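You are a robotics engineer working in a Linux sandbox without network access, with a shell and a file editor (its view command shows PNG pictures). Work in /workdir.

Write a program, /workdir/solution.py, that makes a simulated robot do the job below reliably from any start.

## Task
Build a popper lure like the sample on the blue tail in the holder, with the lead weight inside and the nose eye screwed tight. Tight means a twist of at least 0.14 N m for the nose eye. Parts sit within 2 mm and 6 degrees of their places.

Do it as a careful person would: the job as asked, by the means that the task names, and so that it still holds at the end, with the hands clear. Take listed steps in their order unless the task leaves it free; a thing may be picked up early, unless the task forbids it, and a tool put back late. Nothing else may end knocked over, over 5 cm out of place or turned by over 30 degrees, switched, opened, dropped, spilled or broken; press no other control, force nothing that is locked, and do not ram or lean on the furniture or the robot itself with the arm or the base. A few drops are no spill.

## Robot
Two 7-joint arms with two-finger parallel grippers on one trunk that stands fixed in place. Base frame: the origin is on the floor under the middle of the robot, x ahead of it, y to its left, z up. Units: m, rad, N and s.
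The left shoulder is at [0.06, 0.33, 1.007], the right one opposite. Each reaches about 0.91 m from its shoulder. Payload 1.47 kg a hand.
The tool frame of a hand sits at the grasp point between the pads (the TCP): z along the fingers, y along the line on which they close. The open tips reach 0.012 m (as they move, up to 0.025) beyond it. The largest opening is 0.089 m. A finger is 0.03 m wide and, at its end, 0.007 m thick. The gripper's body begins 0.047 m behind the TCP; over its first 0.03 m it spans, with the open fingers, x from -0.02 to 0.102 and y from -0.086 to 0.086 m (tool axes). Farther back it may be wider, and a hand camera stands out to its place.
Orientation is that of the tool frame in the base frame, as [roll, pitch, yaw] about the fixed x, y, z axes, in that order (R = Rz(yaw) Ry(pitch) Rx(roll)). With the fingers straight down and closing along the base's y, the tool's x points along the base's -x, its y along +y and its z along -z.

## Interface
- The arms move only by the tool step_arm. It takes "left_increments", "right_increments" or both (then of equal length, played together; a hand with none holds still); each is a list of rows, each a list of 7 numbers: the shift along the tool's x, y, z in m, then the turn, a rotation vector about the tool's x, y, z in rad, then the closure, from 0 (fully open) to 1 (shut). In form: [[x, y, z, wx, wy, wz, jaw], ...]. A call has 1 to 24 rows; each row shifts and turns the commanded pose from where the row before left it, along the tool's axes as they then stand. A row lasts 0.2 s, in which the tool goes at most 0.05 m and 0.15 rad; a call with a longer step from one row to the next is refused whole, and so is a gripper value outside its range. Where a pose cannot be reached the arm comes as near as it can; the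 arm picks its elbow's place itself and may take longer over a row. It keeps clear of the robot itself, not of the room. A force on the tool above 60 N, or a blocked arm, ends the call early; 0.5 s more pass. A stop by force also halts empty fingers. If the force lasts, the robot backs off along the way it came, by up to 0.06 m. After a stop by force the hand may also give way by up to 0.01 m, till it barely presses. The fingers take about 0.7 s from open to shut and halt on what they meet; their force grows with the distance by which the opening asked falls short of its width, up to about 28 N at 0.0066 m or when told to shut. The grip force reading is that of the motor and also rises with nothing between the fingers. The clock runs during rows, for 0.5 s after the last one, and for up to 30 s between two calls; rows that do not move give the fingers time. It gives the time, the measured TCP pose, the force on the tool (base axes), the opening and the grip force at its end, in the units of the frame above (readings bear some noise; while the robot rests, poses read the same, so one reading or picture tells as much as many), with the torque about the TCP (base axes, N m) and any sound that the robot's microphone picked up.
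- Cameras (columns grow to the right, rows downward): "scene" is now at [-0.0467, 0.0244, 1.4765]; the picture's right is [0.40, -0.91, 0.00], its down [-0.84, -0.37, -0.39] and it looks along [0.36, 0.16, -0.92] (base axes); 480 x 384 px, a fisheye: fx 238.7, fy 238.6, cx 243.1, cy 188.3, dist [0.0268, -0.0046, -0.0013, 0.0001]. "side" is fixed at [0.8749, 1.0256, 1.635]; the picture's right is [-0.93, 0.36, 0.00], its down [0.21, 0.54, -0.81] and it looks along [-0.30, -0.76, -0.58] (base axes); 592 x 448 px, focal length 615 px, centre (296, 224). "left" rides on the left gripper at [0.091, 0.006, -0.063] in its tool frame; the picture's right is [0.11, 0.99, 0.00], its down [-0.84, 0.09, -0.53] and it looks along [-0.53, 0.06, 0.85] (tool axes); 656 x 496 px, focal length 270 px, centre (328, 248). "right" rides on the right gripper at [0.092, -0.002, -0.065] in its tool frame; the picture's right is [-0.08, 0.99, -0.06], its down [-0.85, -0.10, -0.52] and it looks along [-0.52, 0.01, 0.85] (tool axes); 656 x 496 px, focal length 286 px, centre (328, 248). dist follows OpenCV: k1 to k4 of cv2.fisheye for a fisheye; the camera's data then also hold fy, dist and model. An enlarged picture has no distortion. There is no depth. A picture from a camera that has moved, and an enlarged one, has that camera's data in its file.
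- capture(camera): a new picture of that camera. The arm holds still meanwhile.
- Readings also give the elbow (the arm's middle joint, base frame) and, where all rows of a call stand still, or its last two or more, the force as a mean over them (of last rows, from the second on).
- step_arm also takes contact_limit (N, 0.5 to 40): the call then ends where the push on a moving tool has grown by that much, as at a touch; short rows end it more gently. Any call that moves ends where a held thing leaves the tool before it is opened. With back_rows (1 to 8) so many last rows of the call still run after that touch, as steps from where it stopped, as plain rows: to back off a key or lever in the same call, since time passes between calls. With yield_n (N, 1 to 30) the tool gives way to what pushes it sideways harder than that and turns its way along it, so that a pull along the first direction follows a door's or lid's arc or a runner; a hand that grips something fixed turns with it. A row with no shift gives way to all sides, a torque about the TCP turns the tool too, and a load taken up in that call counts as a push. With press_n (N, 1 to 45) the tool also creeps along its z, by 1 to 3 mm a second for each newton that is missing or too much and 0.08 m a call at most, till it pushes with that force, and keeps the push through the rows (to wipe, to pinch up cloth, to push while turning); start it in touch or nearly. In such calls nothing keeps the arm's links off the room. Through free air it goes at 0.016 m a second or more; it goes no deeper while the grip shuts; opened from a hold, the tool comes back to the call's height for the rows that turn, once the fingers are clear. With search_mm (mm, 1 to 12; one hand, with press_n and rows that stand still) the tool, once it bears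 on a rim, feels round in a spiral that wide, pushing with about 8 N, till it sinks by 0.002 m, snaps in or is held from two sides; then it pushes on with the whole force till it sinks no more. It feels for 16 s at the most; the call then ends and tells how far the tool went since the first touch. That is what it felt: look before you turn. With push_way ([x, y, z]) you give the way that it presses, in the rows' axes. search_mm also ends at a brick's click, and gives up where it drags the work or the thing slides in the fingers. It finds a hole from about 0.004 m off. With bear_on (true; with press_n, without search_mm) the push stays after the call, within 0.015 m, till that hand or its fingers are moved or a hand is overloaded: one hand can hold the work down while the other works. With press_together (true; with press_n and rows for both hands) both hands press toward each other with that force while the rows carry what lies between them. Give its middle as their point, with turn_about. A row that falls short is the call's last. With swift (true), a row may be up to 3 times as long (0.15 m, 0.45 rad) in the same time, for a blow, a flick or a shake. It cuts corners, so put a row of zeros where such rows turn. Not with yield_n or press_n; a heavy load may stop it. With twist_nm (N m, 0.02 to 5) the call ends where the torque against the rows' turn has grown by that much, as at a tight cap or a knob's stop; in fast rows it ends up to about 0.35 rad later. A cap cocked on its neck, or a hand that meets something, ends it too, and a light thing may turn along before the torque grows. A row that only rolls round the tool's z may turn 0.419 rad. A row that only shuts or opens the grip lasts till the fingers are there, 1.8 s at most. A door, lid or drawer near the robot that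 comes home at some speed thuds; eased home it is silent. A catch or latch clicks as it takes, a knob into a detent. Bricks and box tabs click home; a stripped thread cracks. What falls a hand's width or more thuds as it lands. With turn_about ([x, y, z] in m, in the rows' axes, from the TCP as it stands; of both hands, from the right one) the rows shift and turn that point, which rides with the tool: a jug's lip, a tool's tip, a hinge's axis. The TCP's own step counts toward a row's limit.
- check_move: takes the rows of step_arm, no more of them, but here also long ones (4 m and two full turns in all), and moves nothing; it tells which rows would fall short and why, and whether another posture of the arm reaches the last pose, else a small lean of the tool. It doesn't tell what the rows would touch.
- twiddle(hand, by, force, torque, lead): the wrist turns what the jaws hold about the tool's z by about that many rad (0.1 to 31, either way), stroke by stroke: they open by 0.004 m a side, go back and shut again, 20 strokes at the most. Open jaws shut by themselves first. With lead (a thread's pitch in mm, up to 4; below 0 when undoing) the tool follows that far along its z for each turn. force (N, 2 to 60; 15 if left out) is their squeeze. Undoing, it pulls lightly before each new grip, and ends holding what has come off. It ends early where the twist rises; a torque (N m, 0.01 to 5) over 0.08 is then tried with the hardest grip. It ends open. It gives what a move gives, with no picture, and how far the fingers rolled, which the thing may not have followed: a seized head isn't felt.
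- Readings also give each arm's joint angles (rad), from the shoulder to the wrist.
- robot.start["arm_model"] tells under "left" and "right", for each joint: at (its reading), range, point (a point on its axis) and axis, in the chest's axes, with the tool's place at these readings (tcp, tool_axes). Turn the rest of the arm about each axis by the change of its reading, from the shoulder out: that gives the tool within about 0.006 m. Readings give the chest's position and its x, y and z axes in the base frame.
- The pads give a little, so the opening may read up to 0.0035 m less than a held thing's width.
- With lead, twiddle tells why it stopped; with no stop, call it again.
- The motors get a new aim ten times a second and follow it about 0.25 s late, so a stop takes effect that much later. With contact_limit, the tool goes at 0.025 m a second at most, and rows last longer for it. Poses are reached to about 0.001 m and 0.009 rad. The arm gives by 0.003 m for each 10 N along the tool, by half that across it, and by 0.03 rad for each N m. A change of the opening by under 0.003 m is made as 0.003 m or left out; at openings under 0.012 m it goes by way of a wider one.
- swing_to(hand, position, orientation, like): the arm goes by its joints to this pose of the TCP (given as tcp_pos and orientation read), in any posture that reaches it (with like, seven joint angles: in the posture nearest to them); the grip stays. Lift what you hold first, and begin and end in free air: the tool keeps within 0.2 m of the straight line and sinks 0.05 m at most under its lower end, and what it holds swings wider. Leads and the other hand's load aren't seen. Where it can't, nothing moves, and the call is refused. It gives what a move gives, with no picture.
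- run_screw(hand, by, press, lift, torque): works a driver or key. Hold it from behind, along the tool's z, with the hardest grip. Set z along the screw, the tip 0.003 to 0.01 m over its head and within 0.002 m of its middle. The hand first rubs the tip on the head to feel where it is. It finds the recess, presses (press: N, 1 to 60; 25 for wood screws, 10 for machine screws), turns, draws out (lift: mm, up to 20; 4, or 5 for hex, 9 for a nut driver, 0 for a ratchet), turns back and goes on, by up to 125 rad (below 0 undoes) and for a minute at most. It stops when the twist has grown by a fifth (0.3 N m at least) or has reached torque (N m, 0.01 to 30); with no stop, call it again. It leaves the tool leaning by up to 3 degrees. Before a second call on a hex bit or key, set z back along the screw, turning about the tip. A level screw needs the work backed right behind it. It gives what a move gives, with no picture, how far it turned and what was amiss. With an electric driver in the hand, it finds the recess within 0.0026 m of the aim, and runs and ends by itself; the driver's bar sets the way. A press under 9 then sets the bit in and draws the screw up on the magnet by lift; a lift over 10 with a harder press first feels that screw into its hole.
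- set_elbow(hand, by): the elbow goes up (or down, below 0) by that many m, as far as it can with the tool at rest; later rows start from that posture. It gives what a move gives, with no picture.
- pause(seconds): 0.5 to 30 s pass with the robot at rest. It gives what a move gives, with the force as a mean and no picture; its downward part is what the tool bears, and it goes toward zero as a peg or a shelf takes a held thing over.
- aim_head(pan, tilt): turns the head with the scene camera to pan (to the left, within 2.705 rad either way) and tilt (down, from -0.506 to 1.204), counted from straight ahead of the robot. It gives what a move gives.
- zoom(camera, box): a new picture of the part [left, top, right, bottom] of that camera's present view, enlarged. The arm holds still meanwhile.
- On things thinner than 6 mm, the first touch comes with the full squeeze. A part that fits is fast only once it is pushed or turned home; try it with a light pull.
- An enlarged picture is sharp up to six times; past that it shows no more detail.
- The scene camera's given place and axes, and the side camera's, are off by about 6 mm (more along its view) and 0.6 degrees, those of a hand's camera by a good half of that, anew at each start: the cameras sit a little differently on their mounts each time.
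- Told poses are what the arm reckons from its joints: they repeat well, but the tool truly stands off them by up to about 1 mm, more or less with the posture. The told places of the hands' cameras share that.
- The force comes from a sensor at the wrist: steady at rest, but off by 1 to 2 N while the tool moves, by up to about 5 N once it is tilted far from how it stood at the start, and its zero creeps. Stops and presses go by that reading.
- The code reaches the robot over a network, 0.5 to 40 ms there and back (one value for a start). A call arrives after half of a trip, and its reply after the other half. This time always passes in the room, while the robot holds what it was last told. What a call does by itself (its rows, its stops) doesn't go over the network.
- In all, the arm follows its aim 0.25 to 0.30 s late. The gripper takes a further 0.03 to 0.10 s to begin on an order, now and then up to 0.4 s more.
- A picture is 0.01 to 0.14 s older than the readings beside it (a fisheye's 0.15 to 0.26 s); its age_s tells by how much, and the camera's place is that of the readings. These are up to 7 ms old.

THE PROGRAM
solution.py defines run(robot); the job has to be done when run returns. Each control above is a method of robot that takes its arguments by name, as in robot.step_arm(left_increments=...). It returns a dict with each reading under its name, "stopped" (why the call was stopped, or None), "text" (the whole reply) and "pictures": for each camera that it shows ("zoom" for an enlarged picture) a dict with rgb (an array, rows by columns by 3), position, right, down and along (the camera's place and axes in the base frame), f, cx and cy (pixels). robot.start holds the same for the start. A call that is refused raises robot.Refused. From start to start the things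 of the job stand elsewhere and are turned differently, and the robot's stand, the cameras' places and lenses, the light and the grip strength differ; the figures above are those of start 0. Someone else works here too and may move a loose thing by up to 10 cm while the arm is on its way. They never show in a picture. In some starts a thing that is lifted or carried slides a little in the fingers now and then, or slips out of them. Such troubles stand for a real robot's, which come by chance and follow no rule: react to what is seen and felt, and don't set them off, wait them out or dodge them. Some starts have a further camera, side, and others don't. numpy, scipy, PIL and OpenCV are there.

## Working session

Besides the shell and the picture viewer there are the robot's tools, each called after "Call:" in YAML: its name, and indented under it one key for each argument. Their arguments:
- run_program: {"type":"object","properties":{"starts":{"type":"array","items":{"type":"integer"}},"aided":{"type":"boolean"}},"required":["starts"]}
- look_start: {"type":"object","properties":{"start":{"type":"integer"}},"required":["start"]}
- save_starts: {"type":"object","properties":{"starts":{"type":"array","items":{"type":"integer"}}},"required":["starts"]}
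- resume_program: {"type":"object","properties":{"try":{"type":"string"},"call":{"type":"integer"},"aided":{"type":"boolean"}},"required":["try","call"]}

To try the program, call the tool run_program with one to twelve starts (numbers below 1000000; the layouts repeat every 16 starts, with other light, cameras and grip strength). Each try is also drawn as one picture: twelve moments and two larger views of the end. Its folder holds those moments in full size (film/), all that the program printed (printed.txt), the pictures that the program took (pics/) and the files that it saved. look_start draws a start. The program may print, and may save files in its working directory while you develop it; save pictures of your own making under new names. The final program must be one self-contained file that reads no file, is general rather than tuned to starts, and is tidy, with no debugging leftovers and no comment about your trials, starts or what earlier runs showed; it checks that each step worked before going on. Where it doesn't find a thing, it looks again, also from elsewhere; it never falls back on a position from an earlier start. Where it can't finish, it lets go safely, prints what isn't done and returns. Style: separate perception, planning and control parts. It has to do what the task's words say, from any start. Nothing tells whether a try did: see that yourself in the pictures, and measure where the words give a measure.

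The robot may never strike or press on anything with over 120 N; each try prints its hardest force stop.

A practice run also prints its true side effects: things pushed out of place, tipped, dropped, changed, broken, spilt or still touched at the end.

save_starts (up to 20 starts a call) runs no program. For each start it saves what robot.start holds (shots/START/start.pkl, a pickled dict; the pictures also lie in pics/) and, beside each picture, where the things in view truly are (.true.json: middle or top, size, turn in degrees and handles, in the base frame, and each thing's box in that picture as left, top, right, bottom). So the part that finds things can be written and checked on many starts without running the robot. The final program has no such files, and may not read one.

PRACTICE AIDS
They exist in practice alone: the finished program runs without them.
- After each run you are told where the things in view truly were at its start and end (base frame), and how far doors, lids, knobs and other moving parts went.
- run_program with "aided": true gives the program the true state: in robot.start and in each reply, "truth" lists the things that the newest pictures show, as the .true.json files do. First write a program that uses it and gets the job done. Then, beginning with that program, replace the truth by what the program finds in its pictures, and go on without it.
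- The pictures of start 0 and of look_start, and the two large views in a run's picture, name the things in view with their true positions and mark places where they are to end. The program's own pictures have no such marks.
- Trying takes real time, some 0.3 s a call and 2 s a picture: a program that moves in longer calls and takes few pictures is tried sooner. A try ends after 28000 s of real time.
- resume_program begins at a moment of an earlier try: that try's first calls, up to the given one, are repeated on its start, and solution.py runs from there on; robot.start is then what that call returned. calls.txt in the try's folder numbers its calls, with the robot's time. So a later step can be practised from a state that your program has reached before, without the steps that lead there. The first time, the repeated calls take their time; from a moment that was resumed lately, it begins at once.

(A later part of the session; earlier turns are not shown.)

View /workdir/tmp/m.png

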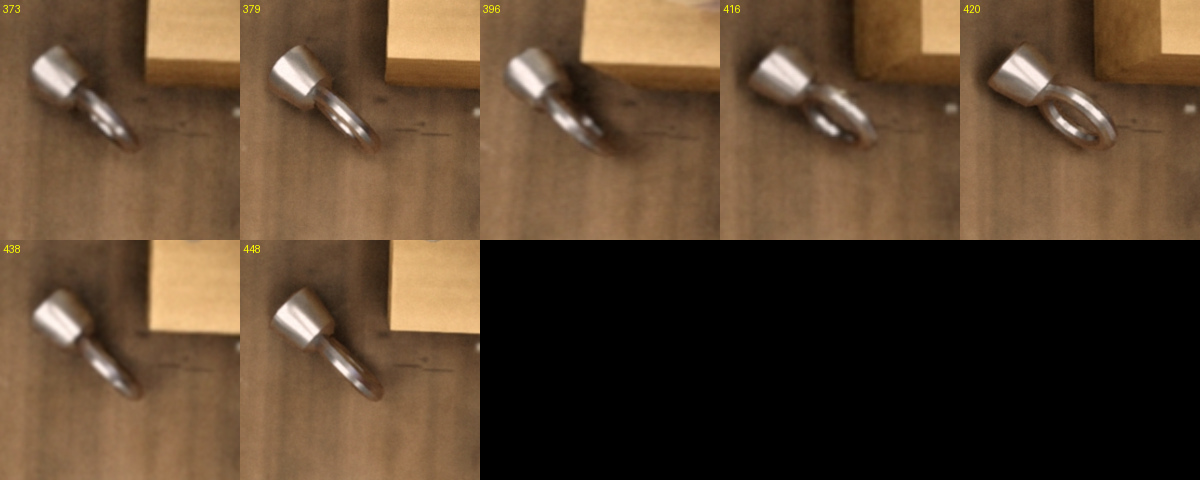

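```bash
cd /workdir && cmp solution.py tmp/final_v3.py && echo same && ls && ls src && wc -l src/* && diff -r src tmp/src_v3
```

```text
same
__pycache__
build.sh
devhook.py
dump.py
dv.py
e1.py
e2.py
e3.py
kin.py
lg.sh
lib0.py
mkres.py
mkres2.py
mock.py
mont.py
pics
runs
shots
solution.py
src
start0
t1.py
t2.py
t3.py
t4.py
t5.py
tmp
v1.py
v2.py
v3.py
v4.py
v5.py
v6.py
v7.py
v8.py
v9.py
x1.py
x2.py
x3.py
x4.py
x5.py
x6.py
x7.py
x8.py
x9.py
xg.py
xr.py
xs.py
p0_geometry.py
p1_shapes.py
p2_vision.py
p3_scene.py
p4_kinematics.py
p5_planner.py
p6_control.py
p7_job.py
  100 src/p0_geometry.py
  217 src/p1_shapes.py
  140 src/p2_vision.py
  250 src/p3_scene.py
  123 src/p4_kinematics.py
  299 src/p5_planner.py
  157 src/p6_control.py
  402 src/p7_job.py
 1688 total
diff -r src/p1_shapes.py tmp/src_v3/p1_shapes.py
113,117d112
< def rests(*tilts):
<     """The axes of a thing for each tilt of its own axis, in degrees."""
<     return tuple(tilted(0, tilt * DEG) for tilt in tilts)
< 
< 
128c123
<     rests: tuple            # its axes in each way that it can rest; the usual one first
---
>     tilts: tuple            # of its axis, in degrees, in each way that it can rest; the usual one first
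152d146
< RING_ON_EDGE = tilted(0, 78 * DEG) @ rotation(90 * DEG * UP)
167c161
<               rests=rests(0, 90), grip=16 * MM, overlap=8 * MM, lean=38)
---
>               tilts=(0, 90), grip=16 * MM, overlap=8 * MM, lean=38)
169c163
<             rests=rests(0, 87, 180), grip=45 * MM, overlap=15 * MM)
---
>             tilts=(0, 87, 180), grip=45 * MM, overlap=15 * MM)
171c165
<               rests=rests(0), grip=4.5 * MM, overlap=4.5 * MM, lean=15, period=2 * np.pi)
---
>               tilts=(0,), grip=4.5 * MM, overlap=4.5 * MM, lean=15, period=2 * np.pi)
173c167
<             rests=rests(0, 88, 180), grip=48 * MM, overlap=17 * MM, period=np.pi)
---
>             tilts=(0, 88, 180), grip=48 * MM, overlap=17 * MM, period=np.pi)
175c169
<             rests=(*rests(100, 0), RING_ON_EDGE), grip=21.8 * MM, overlap=8 * MM, lean=0, period=np.pi)
---
>             tilts=(100, 0), grip=21.8 * MM, overlap=8 * MM, lean=0, period=np.pi)
diff -r src/p3_scene.py tmp/src_v3/p3_scene.py
101,102c101,102
< def part_guesses(views, part, axes, table):
<     """Poses in which the part may be resting on the table with these axes, whatever its turn about the vertical."""
---
> def part_guesses(views, part, tilt, table):
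>     """Poses in which the part may be resting on the table with this tilt."""
104,105c104,105
<     yaws, grid = ([0], (4, 3)) if stands(Pose(R=axes)) and part is not NOSE else (range(0, 360, 15), (2, 2))
<     turns, finds = [rotation(yaw * DEG * UP) for yaw in yaws], []
---
>     yaws, grid = ([0], (4, 3)) if tilt % 180 == 0 and part is not NOSE else (range(0, 360, 15), (2, 2))
>     finds = []
108c108,109
<             _, pose = best(slide_outline(view, shape, part.resting(turn @ axes, spot), reach, MM) for turn in turns)
---
>             _, pose = best(slide_outline(view, shape, part.resting(tilted(yaw * DEG, tilt * DEG), spot), reach, MM)
>                            for yaw in yaws)
139,140c140,141
<     for axes in part.rests:
<         guess = part.resting(axes, table * UP)
---
>     for tilt in part.tilts:
>         guess = part.resting(tilted(0, tilt * DEG), table * UP)
221,224d221
< 
<     def is_on_edge(self, part):
<         """Whether it is the nose eye, balanced on the edge of its ring."""
<         return part is NOSE and abs(self.loose[part].R[2, 0]) > 0.7
diff -r src/p5_planner.py tmp/src_v3/p5_planner.py
209,210d208
<         if self.bench.is_on_edge(part):
<             return None
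246,256d243
< 
<     def lay_flat(self, part):
<         """An arm, and the ends of a move in which its shut fingers tip a ring off its edge; or None."""
<         others = np.concatenate(self.bench.clouds(but=part))
<         for arm, tool in self.grasps(part, self.bench.loose[part]):
<             end = tool.shifted((part.overlap + 5 * MM) * UP)
<             for side in (0.5, -0.5):
<                 start = end.shifted(side * part.opening * tool.R[:, 1])
<                 if self.crowding(start, 0, others) < np.inf and self.can_follow(arm, start, end):
<                     return arm, start, end
<         return self.push(part)
diff -r src/p7_job.py tmp/src_v3/p7_job.py
154c154
<         for guess in (guess for axes in part.rests for guess in part_guesses(tiles, part, axes, self.bench.table)):
---
>         for guess in (guess for tilt in part.tilts for guess in part_guesses(tiles, part, tilt, self.bench.table)):
215,216c215,216
<         """Tips a part off its edge, or slides it away from what hems it in, if there is room for that."""
<         plan = self.planner.lay_flat(part) if self.bench.is_on_edge(part) else self.planner.push(part)
---
>         """Slides a part away from what hems it in, if there is room for that."""
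>         plan = self.planner.push(part)
```

```bash
cd /workdir && sed -n 1,620p solution.py
```

```text
"""Builds the popper lure on the tail that stands in the holder.

Perception fits the outlines of the things to the pictures of the hand cameras. Planning chooses grasps, paths and
viewpoints. Control moves the hands: it threads the weight, the body, the collar and the head on the tail's wire,
looks at each in its place, and screws the nose eye down till the wrist feels that it is tight.
"""

from contextlib import suppress
from copy import copy
from dataclasses import dataclass
from itertools import islice, product
from operator import itemgetter

import cv2
import numpy as np
from scipy.optimize import least_squares
from scipy.spatial.transform import Rotation

MM = 0.001
DEG = np.pi / 180
UP = np.array([0.0, 0.0, 1.0])
AHEAD = np.array([1.0, 0.0, 0.0])
LEVEL = np.array([1.0, 1.0, 0.0])


# =============================================================================
# Geometry
# =============================================================================

def rotation(vector):
    return cv2.Rodrigues(np.asarray(vector, float))[0]


def rotation_vector(matrix):
    return Rotation.from_matrix(matrix).as_rotvec()


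def tilted(yaw, tilt):
    return rotation(yaw * UP) @ rotation([tilt, 0, 0])


def unit(vector):
    return vector / (np.linalg.norm(vector, axis=-1, keepdims=True) + 1e-12)


def wrap(angle, period=2 * np.pi):
    return (angle + period / 2) % period - period / 2


def heading(vector):
    return np.arctan2(vector[1], vector[0])


class Pose:
    """A rigid placement: rotation matrix R and position p."""

    def __init__(self, p=(0, 0, 0), R=np.eye(3)):
        self.p = np.array(p, float)
        self.R = np.array(R, float)

    def __mul__(self, other):
        return Pose(self(other.p), self.R @ other.R)

    def __call__(self, points):
        return np.asarray(points) @ self.R.T + self.p

    def inverse(self):
        return Pose(-self.R.T @ self.p, self.R.T)

    def shifted(self, by):
        return Pose(self.p + by, self.R)

    def at_height(self, z):
        return Pose([self.p[0], self.p[1], z], self.R)

    def turned(self, vector, about):
        turn = rotation(vector)
        return Pose(about + turn @ (self.p - about), turn @ self.R)

    def spun(self, angle):
        """Turned about its own z axis."""
        return Pose(self.p, self.R @ rotation(angle * UP))

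    @property
    def axis(self):
        return self.R[:, 2]

    @property
    def yaw(self):
        return heading(self.R[:, 0])


def stands(pose):
    return abs(pose.axis[2]) > 0.7


def upside_down(pose):
    return pose.axis[2] < -0.7


# =============================================================================
# Shapes of the things
# =============================================================================

CLOUD_STEP = 4 * MM


def circle(radius, z, count):
    a = np.linspace(0, 2 * np.pi, count, endpoint=False)
    return np.c_[radius * np.cos(a), radius * np.sin(a), np.full(count, z)]


def box_corners(box):
    return np.stack(np.meshgrid(*box.T), axis=-1).reshape(-1, 3)


def box_cloud(box):
    ticks = [np.linspace(low, high, int((high - low) / (1.5 * CLOUD_STEP)) + 2) for low, high in box.T]
    points = np.stack(np.meshgrid(*ticks), axis=-1).reshape(-1, 3)
    return points[np.any((points == box[0]) | (points == box[1]), axis=1)]


class Lathe:
    """A solid of revolution, given by its section as (radius, height) corners in mm.

    `rims` lists the corners that show as circles, `flanks` the sides that show in silhouette.
    """

    CELL = 0.05 * MM

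    def __init__(self, section, rims, flanks=(), place=Pose()):
        self.section = np.array(section, float) * MM
        self.rims, self.flanks, self.place = rims, flanks, place
        self.corner = np.array([0.0, self.section[:, 1].min() - MM])
        cells = np.round((self.section - self.corner) / self.CELL).astype(np.int32)
        solid = np.zeros(cells.max(0)[::-1] + 20, np.uint8)
        self.solid = cv2.erode(cv2.fillPoly(solid, [cells], 1), np.ones((5, 5))) > 0

    def contains(self, points):
        local = self.place.inverse()(points)
        col = np.hypot(local[..., 0], local[..., 1]) / self.CELL
        row = (local[..., 2] - self.corner[1]) / self.CELL
        rows, cols = self.solid.shape
        return self.solid[np.clip(row, 0, rows - 1).astype(int), np.clip(col, 0, cols - 1).astype(int)]

    def cloud(self):
        """Points all over the surface."""
        for a, b in zip(self.section, np.roll(self.section, -1, 0)):
            for radius, z in np.linspace(a, b, int(np.linalg.norm(b - a) / CLOUD_STEP) + 1, endpoint=False):
                yield self.place(circle(radius, z, int(2 * np.pi * radius / CLOUD_STEP) // 4 * 4 + 4))

    def curves(self, eye):
        """Points and tangents of the curves that may show from `eye`."""
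        eye = self.place.inverse()(eye)
        for radius, z in self.section[list(self.rims)]:
            points = circle(radius, z, int(24 + 2000 * radius))
            yield self.place(points), unit(np.cross(UP, points)) @ self.place.R.T
        for i in self.flanks:
            (r0, z0), (r1, z1) = self.section[i:i + 2]
            cosine = (r0 + (r1 - r0) / (z1 - z0) * (eye[2] - z0)) / (np.hypot(*eye[:2]) + 1e-9)
            if abs(cosine) > 0.95:
                continue
            for a in heading(eye) + np.array([-1, 1]) * np.arccos(cosine):
                low = np.array([r0 * np.cos(a), r0 * np.sin(a), z0])
                run = np.array([r1 * np.cos(a), r1 * np.sin(a), z1]) - low
                count = int(np.linalg.norm(np.cross(run, unit(eye - low))) / (1.2 * MM))
                along = (np.arange(count)[:, None] + 0.5) / max(count, 1)
                yield self.place(low + along * run), np.tile(self.place.R @ unit(run), (count, 1))


class Shape:
    """A thing made of solids of revolution."""

    RAY = np.geomspace(0.3 * MM, 110 * MM, 36)[:, None]

    def __init__(self, *lathes):
        self.lathes = lathes
        self.cloud = np.concatenate([points for lathe in lathes for points in lathe.cloud()])

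    def hides(self, points, eye):
        rays = points[:, None] + unit(eye - points)[:, None] * self.RAY
        return np.any([lathe.contains(rays).any(1) for lathe in self.lathes], axis=0)

    def outline(self, eye):
        """Points and tangents of the edges that show from `eye`, in the thing's frame."""
        curves = [curve for lathe in self.lathes for curve in lathe.curves(eye)]
        points, tangents = (np.concatenate(column) for column in zip(*curves))
        seen = ~self.hides(points, eye)
        return points[seen], tangents[seen]


def ring(radius, tube, place):
    """A ring of ten-sided wire."""
    a = np.arange(10) * np.pi / 5
    return Lathe(np.c_[radius + tube * np.cos(a), tube * np.sin(a)], [1, 2, 3, 4, 6, 7, 8, 9], place=place)


def bead(radius, height):
    """A bevelled cylinder with a countersunk bore."""
    lower = [(2.5, 1.5), (4, 0), (radius - 1, 0), (radius, 1)]
    return Lathe(lower + [(r, height - z) for r, z in lower[::-1]], range(8), [3])


def painted_eye(side):
    place = Pose([0, side * 21 * MM, PAINTED_EYE_HEIGHT], rotation([-side * np.pi / 2, 0, 0]))
    return Lathe([(0, -1), (6, -1), (6, 0.5), (5, 1.3), (3, 1.3), (0, 1.3)], [2, 4], place=place)


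def disc(radius, place=Pose()):
    return Lathe([(0, -1), (radius - 0.5, -1), (radius, 0), (0, 0)], [2], place=place)


@dataclass(frozen=True, eq=False)
class Part:
    """A loose part. Its frame has z along the wire, from the face that goes down."""

    name: str
    shape: Shape
    width: float            # between the fingers
    height: float
    seat: float             # height of its place over the top of the tail
    let_go: float           # height at which it is let go on the wire
    tilts: tuple            # of its axis, in degrees, in each way that it can rest; the usual one first
    grip: float             # height of the point that is taken between the pads
    overlap: float          # how far below that point the pads may reach
    lean: float = 25        # the best lean of the tool, in degrees
    period: float = 0       # the turn about the wire after which it looks the same; 0 if it is round

    @property
    def middle(self):
        return self.height / 2 * UP

    @property
    def opening(self):
        return self.width + 12 * MM

    def resting(self, axes, spot):
        """Its pose when it lies on a spot of the table with these axes."""
        return Pose(spot - axes @ self.middle, axes).at_height(spot[2] - (self.shape.cloud @ axes[2]).min())


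WIRE_LENGTH = 100 * MM
TAIL_HEIGHT = 73 * MM
SAMPLE_HEIGHT = 29.5 * MM
PAINTED_EYE_HEIGHT = 28 * MM
RING_THICKNESS = 4.4 * MM
THREAD_PITCH = 0.7 * MM
HOLDER_BOX = np.array([[-37, -25, -73], [37, 25, -37]]) * MM
SAMPLE_BOARD = np.array([[-41, -30, -80], [25, -24, 137]]) * MM

HOOK_RING = ring(4.05, 1.1, Pose([25.5 * MM, 0, 4 * MM]))
BODY_BARREL = Lathe([(7.5, 0), (17.5, 0), (19.8, 22.5), (21, 45), (2.5, 45), (2.5, 10), (7.5, 10)],
                    [0, 1, 3, 4], [1, 2])
HEAD_CUP = Lathe([(2.5, 0), (21, 0), (21.5, 25), (22.5, 48), (20.5, 48), (15, 42), (9, 39), (2.5, 38)],
                 [0, 1, 3, 4, 7], [1, 2])
NOSE_NUT = Lathe([(0, 0), (2.3, 0), (6.2, 0), (7, 0.8), (5.5, 11), (2.5, 13), (0, 13)], [1, 2, 3, 4], [3])
NOSE_RING = ring(9, 2.2, Pose([0, 0, 21.8 * MM], rotation([np.pi / 2, 0, 0])))
TAIL_CONE = Lathe([(0, -37), (12.5, -37), (17.5, 0), (8.3, 0), (7.5, -1), (7.5, -11), (0, -11)], [2, 3])

WEIGHT = Part("lead weight", Shape(bead(7, 20)), 14 * MM, 20 * MM, seat=-11 * MM, let_go=-3 * MM,
              tilts=(0, 90), grip=16 * MM, overlap=8 * MM, lean=38)
BODY = Part("white body", Shape(BODY_BARREL), 42 * MM, 45 * MM, seat=0, let_go=2 * MM,
            tilts=(0, 87, 180), grip=45 * MM, overlap=15 * MM)
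COLLAR = Part("hook collar", Shape(bead(21.2, 8), HOOK_RING), 42.4 * MM, 8 * MM, seat=45 * MM, let_go=49 * MM,
              tilts=(0,), grip=4.5 * MM, overlap=4.5 * MM, lean=15, period=2 * np.pi)
HEAD = Part("red head", Shape(HEAD_CUP), 45 * MM, 48 * MM, seat=53 * MM, let_go=55 * MM,
            tilts=(0, 88, 180), grip=48 * MM, overlap=17 * MM, period=np.pi)
NOSE = Part("nose eye", Shape(NOSE_NUT, NOSE_RING), 22.4 * MM, 33 * MM, seat=91.5 * MM, let_go=95.5 * MM,
            tilts=(100, 0), grip=21.8 * MM, overlap=8 * MM, lean=0, period=np.pi)
PARTS = (WEIGHT, BODY, COLLAR, HEAD, NOSE)

TAIL = Shape(TAIL_CONE)
TAIL_RIM = Shape(disc(17.5))
TAIL_AND_SCREWS = Shape(TAIL_CONE, *[disc(3.5, Pose([x * MM, 0, -37.6 * MM])) for x in (-27, 27)])
WIRE = Shape(Lathe([(0, -100), (2, -100), (2, -12), (2, -2), (1, 0), (0, 0)], [3, 4], [2]))
WIRE_END = Shape(disc(1))
WEIGHT_TOP = Shape(Lathe([(2.5, 11), (7, 11), (7, 19), (6, 20), (4, 20), (2.5, 18.5)], [2, 3, 4], [1]))
NOSE_TOP = Shape(NOSE_RING, Lathe([(0, 5), (6.4, 5), (5.5, 11), (2.5, 13), (0, 13)], [2], [1]))
COLLAR_DISC = Shape(bead(21.2, 8))
PAINTED_HEAD = Shape(HEAD_CUP, painted_eye(1), painted_eye(-1))
SAMPLE = Shape(Lathe([(0, -55), (7, -55), (13.5, -27), (17.5, 0), (19.8, 22.5), (21, 45), (21, 53), (22.5, 101),
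                      (0, 101)], [1, 3, 5, 6, 7], [1, 2, 3, 4, 6]))
SAMPLE_CLOUD = np.concatenate([SAMPLE.cloud, box_cloud(SAMPLE_BOARD), NOSE.shape.cloud - 0.088 * UP,
                               *[part.shape.cloud + part.seat * UP for part in (COLLAR, NOSE)]])

FULL_OPENING = 0.089
CAMERA_PLACE = np.array([0.091, 0, -0.064])
PAD_HALF_WIDTH = 16 * MM
PAD_CORNER = 4 * MM
PALM_BOXES = np.array([[[-26, -53, -90], [26, 53, -47]],
                       [[-38, -53, -280], [38, 53, -90]],
                       [[-56, -17, -127], [-30, 17, -78]],
                       [[66, -25, -107], [113, 25, -58]],
                       [[30, -12, -132], [80, 12, -85]]]) * MM


def fingertip(width):
    """How far the fingertips reach beyond the TCP at this opening."""
    return np.sqrt(0.0547 ** 2 - (0.035 - (FULL_OPENING - width) / 2) ** 2) - 0.030


def finger_boxes(width):
    """Boxes round the fingers, as pairs of corners in the tool's frame."""
    boxes = np.array([[[-16, 0, -40], [16, 7, 0]],
                      [[-9, 7, -45], [9, 14, -8]],
                      [[-14, 0, -58], [14, 28, -40]],
                      [[-14, 0, -100], [14, 53, -58]]]) * MM + [0, width / 2, fingertip(width)]
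    boxes[..., 1] = np.minimum(boxes[..., 1], 0.087)
    return np.sort(np.r_[boxes, boxes * [1, -1, 1]], axis=1)


# =============================================================================
# Perception
# =============================================================================

class View:
    """A pinhole picture with its camera's pose. `mount` corrects the pose that the robot tells."""

    def __init__(self, picture, mount=Pose()):
        axes = np.array([picture["right"], picture["down"], picture["along"]]).T
        self.told = Pose(picture["position"], Rotation.from_matrix(axes).as_matrix())
        self.camera = self.told * mount
        self.f = picture["f"]
        self.centre = np.array([picture["cx"], picture["cy"]]) - 0.5
        self.rgb = picture["rgb"]
        self.size = np.array(self.rgb.shape[1::-1])
        self.smooth = cv2.GaussianBlur(self.rgb.astype(np.float32), (0, 0), 1.0)
        self.clear = np.ones(self.rgb.shape[:2], np.uint8)
        self.fields = {}

    def project(self, points):
        local = (np.asarray(points) - self.camera.p) @ self.camera.R
        return self.centre + self.f * local[..., :2] / np.maximum(local[..., 2:], 1e-3)

    def ray(self, pixel):
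        return self.camera.R @ np.append((pixel - self.centre) / self.f, 1.0)

    def on_plane(self, pixel, point, normal=UP):
        ray = self.ray(pixel)
        return self.camera.p + ray * ((point - self.camera.p) @ normal) / (ray @ normal)

    def pixels_per_metre(self, point):
        return self.f / max((point - self.camera.p) @ self.camera.axis, 1e-3)

    def without(self, clouds):
        """The same view, blind to the things that these points outline."""
        view = copy(self)
        view.clear = self.clear.copy()
        for cloud in clouds:
            hull = cv2.convexHull(np.clip(self.project(cloud), -2e4, 2e4).astype(np.int32))
            cv2.fillConvexPoly(view.clear, hull, 0)
        return view

    def shows(self, pixels):
        inside = np.all((pixels > 2) & (pixels < self.size - 3), axis=-1)
        index = np.clip(pixels, 0, self.size - 1).astype(int)
        return inside & (self.clear[index[..., 1], index[..., 0]] > 0)

    def colours(self, pixels):
        grid = np.asarray(pixels, np.float32)
        return cv2.remap(self.smooth, grid, None, cv2.INTER_LINEAR, borderMode=cv2.BORDER_REPLICATE)

    def edge_field(self, step):
        """Edge directions as vectors at twice their angle, one for each step x step pixels."""
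        if step not in self.fields:
            fine = max(step // 2, 1)
            image = self.smooth if step == 1 else cv2.GaussianBlur(self.smooth, (0, 0), 0.5 * fine)
            gradient = (cv2.Sobel(image, -1, 1, 0) + 1j * cv2.Sobel(image, -1, 0, 1)) / 8
            tensor = (gradient ** 2).mean(2)
            floor = (1.5 + 0.025 * image.mean(2)) ** 2 / fine
            field = tensor / (np.abs(tensor) + floor)
            self.fields[step] = cv2.GaussianBlur(np.dstack([field.real, field.imag]), (0, 0), 0.5 * step)
        return self.fields[step][::step, ::step] * self.clear[::step, ::step, None]

    def outline(self, shape, pose):
        """The thing's edge points in its own frame, their pixels and their normals in the picture."""
        points, tangents = shape.outline(pose.inverse()(self.camera.p))
        pixels = self.project(pose(points))
        along = unit(self.project(pose(points + 1e-5 * tangents)) - pixels)
        return points, pixels, along[:, ::-1] * [1, -1]


def slide_outline(view, shape, pose, reach, grain, normal=UP):
    """Slides the thing in a plane by up to `reach` to where its outline lies best on edges.

    Returns the score and the pose.
    """
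    scale = view.pixels_per_metre(pose.p)
    step = max(int(round(grain * scale)), 1)
    span = int(reach * scale / step) + 1
    points, pixels, normals = view.outline(shape, pose)
    near = np.all(np.abs(pixels - view.size / 2) < view.size / 2 + span * step, axis=1)
    if not near.any():
        return 0.0, pose
    cells = np.round(pixels[near] / step).astype(int)
    corner, size = cells.min(0), np.ptp(cells, axis=0) + 1
    x, y = normals[near].T
    template = np.zeros((size[1], size[0], 2), np.float32)
    np.add.at(template, tuple((cells - corner).T[::-1]), np.c_[x * x - y * y, 2 * x * y])
    window = cv2.warpAffine(view.edge_field(step), np.c_[np.eye(2), span - corner], tuple(size + 2 * span))
    _, score, _, best = cv2.minMaxLoc(cv2.matchTemplate(window, template, cv2.TM_CCORR))
    middle = pose(points.mean(0))
    found = view.on_plane(view.project(middle) + step * (np.array(best) - span), middle, normal)
    return score / len(points), pose.shifted(found - middle)


def nearest_edges(view, pixels, normals, reach):
    """Offsets along the normals to the nearest clear edge, and which points have one."""
    offsets = np.arange(-int(reach) - 3, int(reach) + 4)
    grid = pixels[:, None] + normals[:, None] * offsets[:, None]
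    along = (normals[:, ::-1] * [1, -1])[:, None]
    colours = np.mean([view.colours(grid + k * along) for k in (-2, 0, 2)], axis=0)
    slope = np.linalg.norm(colours[:, 2:] - colours[:, :-2], axis=2) / 2
    left, middle, right = slope[:, :-2], slope[:, 1:-1], slope[:, 2:]
    peak = (middle > left) & (middle >= right) & (middle > 2.5)
    merit = np.where(peak, np.sqrt(middle) * np.exp(-(offsets[2:-2] / reach) ** 2), 0)
    best = np.arange(len(pixels)), merit.argmax(1)
    bend = np.minimum(left[best] - 2 * middle[best] + right[best], -1e-6)
    found = offsets[2:-2][best[1]] + np.clip(0.5 * (left[best] - right[best]) / bend, -1, 1)
    return found, peak[best]


def fit_outline(view, shape, pose, shift, turn=0, pivot=(0, 0, 0), reach=1.2 * MM):
    """Settles the outline on the picture's edges.

    `shift` and `turn` tell by base axis how far the pose may plausibly be off, about the thing's point `pivot`.
    Returns the share of the outline that lies on edges, and the pose.
    """
    about = pose(pivot)
    scale = view.pixels_per_metre(about)

    def placed(x):
        return pose.turned(x[3:] * turn, about).shifted(x[:3] * shift)

    x = np.zeros(6)
    for shrink in (1, 1, 0.7, 0.5, 0.35, 0.25, 0.2, 0.2):
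        points, pixels, normals = view.outline(shape, placed(x))
        seen = view.shows(pixels)
        if seen.sum() < max(12, 0.4 * len(seen)):
            return 0.0, pose
        points, pixels, normals = points[seen], pixels[seen], normals[seen]
        window = np.clip(shrink * reach * scale, 2.5, 30)
        offsets, found = nearest_edges(view, pixels, normals, window)
        moved = [view.project(placed(x + 1e-3 * e)(points)) - pixels for e in np.eye(6)]
        jacobian = np.sum(np.array(moved) * normals, axis=2).T / 1e-3
        spread = 0.3 * window
        weights = found / (1 + (offsets / spread) ** 2) ** 2 / (2 * spread) ** 2
        x += np.linalg.solve(np.eye(6) + (jacobian.T * weights) @ jacobian, jacobian.T @ (weights * offsets) - x)
    return np.mean(found & (np.abs(offsets) < 1.3)), placed(x)


SURE_MATCH, GOOD_MATCH, FAIR_MATCH = 0.6, 0.48, 0.4


def best(finds):
    """The (score, pose) pair with the highest score."""
    return max(finds, key=itemgetter(0))


def ranked(finds):
    """The poses of (score, pose) pairs, the best first."""
    return [pose for _, pose in sorted(finds, key=itemgetter(0), reverse=True)]


def distinct(finds, count):
    """The best poses that lie apart from each other."""
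    kept = []
    for pose in ranked(finds):
        if all(np.linalg.norm((pose.p - other.p)[:2]) > 30 * MM for other in kept):
            kept.append(pose)
    return kept[:count]


def cell_middles(view, height, cols, rows):
    """Where the middles of a grid over the picture lie at a height, and how far each cell reaches."""
    for cell in product(range(cols), range(rows)):
        spot = view.on_plane((np.array(cell) + 0.5) * view.size / [cols, rows], height * UP)
        yield spot, 0.55 * max(view.size / [cols, rows]) / view.pixels_per_metre(spot)


def red_and_blue(view, points):
    """The shares of the points that look red and that look blue."""
    red, green, blue = view.colours(view.project(points)[None])[0].T
    return np.mean(red > 2 * np.maximum(green, blue)), np.mean(blue > 1.12 * red + 5)


def tail_guesses(view):
    """Places where the top of the tail may be, at any height of a work bench."""
    finds = [slide_outline(view, TAIL, Pose(spot), reach, 1.2 * MM)
             for height in np.arange(0.80, 0.95, 0.015) for spot, reach in cell_middles(view, height, 3, 2)]
    return distinct([(score * (1 + red_and_blue(view, pose(TAIL.cloud))[1]), pose) for score, pose in finds], 4)


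def confirm_tail(view, guess):
    """The pose of the top of the tail, if the close view shows it there."""
    sight = unit(guess.p - view.camera.p)
    _, pose = best(slide_outline(view, TAIL, guess.shifted(depth * sight), 5 * MM, 0.5 * MM)
                   for depth in np.arange(-72, 73, 6) * MM)
    support, pose = fit_outline(view, TAIL, pose, 10 * MM)
    return pose if support > 0.7 and red_and_blue(view, pose(TAIL.cloud))[1] > 0.1 else None


def sight_wire(top_view, tip_view, tail):
    """Both ends of the wire, each as a view and the place where it shows them, or None."""
    _, top = slide_outline(top_view, TAIL, tail, 18 * MM, 0.7 * MM)
    top_support, top = fit_outline(top_view, TAIL_RIM, top, 10 * MM, reach=1.5 * MM)
    _, tip = slide_outline(tip_view, WIRE_END, top.shifted(WIRE_LENGTH * UP), 3 * MM, 0.08 * MM)
    tip_support, tip = fit_outline(tip_view, WIRE_END, tip, 10 * MM * LEVEL, reach=0.3 * MM)
    return [(top_view, top.p), (tip_view, tip.p)] if min(top_support, tip_support) > 0.5 else None


def solve_mount(sightings, tail):
    """How the camera truly sits on the hand, and where the wire's tip is for that arm."""
    def misfit(x):
        mount, errors = Pose(x[:3], rotation(x[3:6])), [x[:3] / (4 * MM), x[3:6] / 0.006]
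        for sighting in sightings:
            for (view, end), point, depth_weight in zip(sighting, (x[6:9], x[9:12]), (1 / (0.3 * MM), 0)):
                seen, due = view.camera.inverse()(end), (view.told * mount).inverse()(point)
                errors += [(seen[:2] * due[2] / seen[2] - due[:2]) / (0.1 * MM),
                           [(seen[2] * (1 + x[12]) - due[2]) * depth_weight]]
        return np.concatenate(errors + [[x[12] / 0.005]])

    start = np.r_[np.zeros(6), tail.p, tail.p + WIRE_LENGTH * UP, 0]
    rough = least_squares(misfit, start, loss="soft_l1", f_scale=2, x_scale=1e-3).x
    x = least_squares(misfit, rough, loss="cauchy", f_scale=2, x_scale=1e-3).x
    return Pose(x[:3], rotation(x[3:6])), x[9:12]


def find_turn(view, shape, pose, period, reach, pivot=(0, 0, 0)):
    """Finds a thing near a place, whatever its turn about the vertical."""
    return best(slide_outline(view, shape, pose.turned(angle * UP, pose(pivot)), reach, 0.6 * MM)
                for angle in np.arange(-period / 2, period / 2 + DEG, 5 * DEG))


def holder_yaw(sightings):
    """The heading of the line through the holder's two screws."""
    yaws = []
    for (view, top), _ in sightings:
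        _, pose = find_turn(view, TAIL_AND_SCREWS, Pose(top), np.pi, 3 * MM)
        yaws.append(fit_outline(view, TAIL_AND_SCREWS, pose, 2 * MM, 0.1 * UP, reach=2 * MM)[1].yaw)
    return min(yaws, key=lambda yaw: np.abs(wrap(np.array(yaws) - yaw, np.pi)).sum())


def find_sample(view, tail):
    spot = tail.p + (SAMPLE_HEIGHT - TAIL_HEIGHT) * UP
    _, pose = best(slide_outline(view, SAMPLE, Pose(spot, tilted(yaw, np.pi / 2)), 0.2, 2.5 * MM)
                   for yaw in np.arange(0, 360, 4) * DEG)
    support, pose = fit_outline(view, SAMPLE, pose, 4 * MM, 0.05 * UP, reach=5 * MM)
    return pose if support > 0.7 else None


def part_guesses(views, part, tilt, table):
    """Poses in which the part may be resting on the table with this tilt."""
    shape = COLLAR_DISC if part is COLLAR else part.shape
    yaws, grid = ([0], (4, 3)) if tilt % 180 == 0 and part is not NOSE else (range(0, 360, 15), (2, 2))
    finds = []
    for view in views:
        for spot, reach in cell_middles(view, table, *grid):
            _, pose = best(slide_outline(view, shape, part.resting(tilted(yaw * DEG, tilt * DEG), spot), reach, MM)
                           for yaw in yaws)
            score, pose = find_turn(view, shape, pose, 10 * DEG * (len(yaws) > 1), 5 * MM, part.middle)
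            if has_colour(view, part, pose):
                finds.append((score, pose))
    return distinct(finds, 3)


def has_colour(view, part, pose):
    red, _ = red_and_blue(view, pose(part.shape.cloud))
    return red > 0.3 if part is HEAD else red < 0.3


def settle(view, shape, pose, shift, turn, pivot):
    """Fits the outline, and rates the match by both the nearness and the direction of the edges."""
    support, pose = fit_outline(view, shape, pose, shift, turn, pivot)
    return (support + slide_outline(view, shape, pose, 0, 0.4 * MM)[0]) / 2, pose


def find_resting(view, part, guess, reach):
    """How well a part shows that rests near the guess, whatever its turn about the vertical, and its pose."""
    turn = (np.pi if part is WEIGHT else 2 * np.pi) * (part in (COLLAR, NOSE) or not stands(guess))
    pivot = part.grip * UP if part is NOSE else part.middle
    _, pose = find_turn(view, part.shape, guess, turn, reach, pivot)
    _, pose = slide_outline(view, part.shape, pose, MM, 0.3 * MM)
    match, pose = settle(view, part.shape, pose, [3 * MM, 3 * MM, MM], 0.1 * UP * (turn > 0), pivot)
    return match * (abs(pose.p[2] - guess.p[2]) < 5 * MM), pose.at_height(guess.p[2])


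def identify(view, part, middle, table):
    """How well a part shows whose middle seems to be at a point, whichever way it rests, and its pose."""
    finds = []
    for tilt in part.tilts:
        guess = part.resting(tilted(0, tilt * DEG), table * UP)
        guess = guess.shifted(view.on_plane(view.project(middle), guess(part.middle)) * LEVEL)
        match, pose = find_resting(view, part, guess, 14 * MM)
        finds.append((0.9 * match if finds else match, pose))
    return best(finds)


def find_held(view, part, expected, hinge):
    """How well a part shows between the pads, and its pose. It may have slid, or tipped about the `hinge`."""
    pivot = part.grip * UP
    sight = unit(expected(pivot) - view.camera.p)
    _, nearby = slide_outline(view, part.shape, expected, 2 * MM, 0.2 * MM, sight)
    unmoved = best(settle(view, part.shape, pose, 2 * MM, 0.03, pivot) for pose in (expected, nearby))
    turns = [angle * DEG * hinge for angle in range(-30, 31, 5)]
    if part is NOSE:    # its ring can also roll between the pads
        turns += [angle * DEG * np.cross(hinge, expected.axis) for angle in range(-22, 23, 4)]
    tipped = [expected.turned(turn, expected(pivot)) for turn in turns]
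    moved = ranked(slide_outline(view, part.shape, pose.shifted(depth * sight), 10 * MM, 0.5 * MM, sight)
                   for pose in tipped for depth in np.arange(-6, 11, 2) * MM)
    match, pose = best(settle(view, part.shape, pose, 2 * MM, 0.05, pivot) for pose in moved[:8])
    return best([unmoved, (0.9 * match, pose)])


def find_tip(view, tip):
    """How well the wire's tip shows near its expected place, and where."""
    _, pose = slide_outline(view, WIRE_END, Pose(tip), 2.5 * MM, 0.08 * MM)
    support, pose = fit_outline(view, WIRE_END, pose, MM * LEVEL, reach=0.3 * MM)
    return support, pose.p
```

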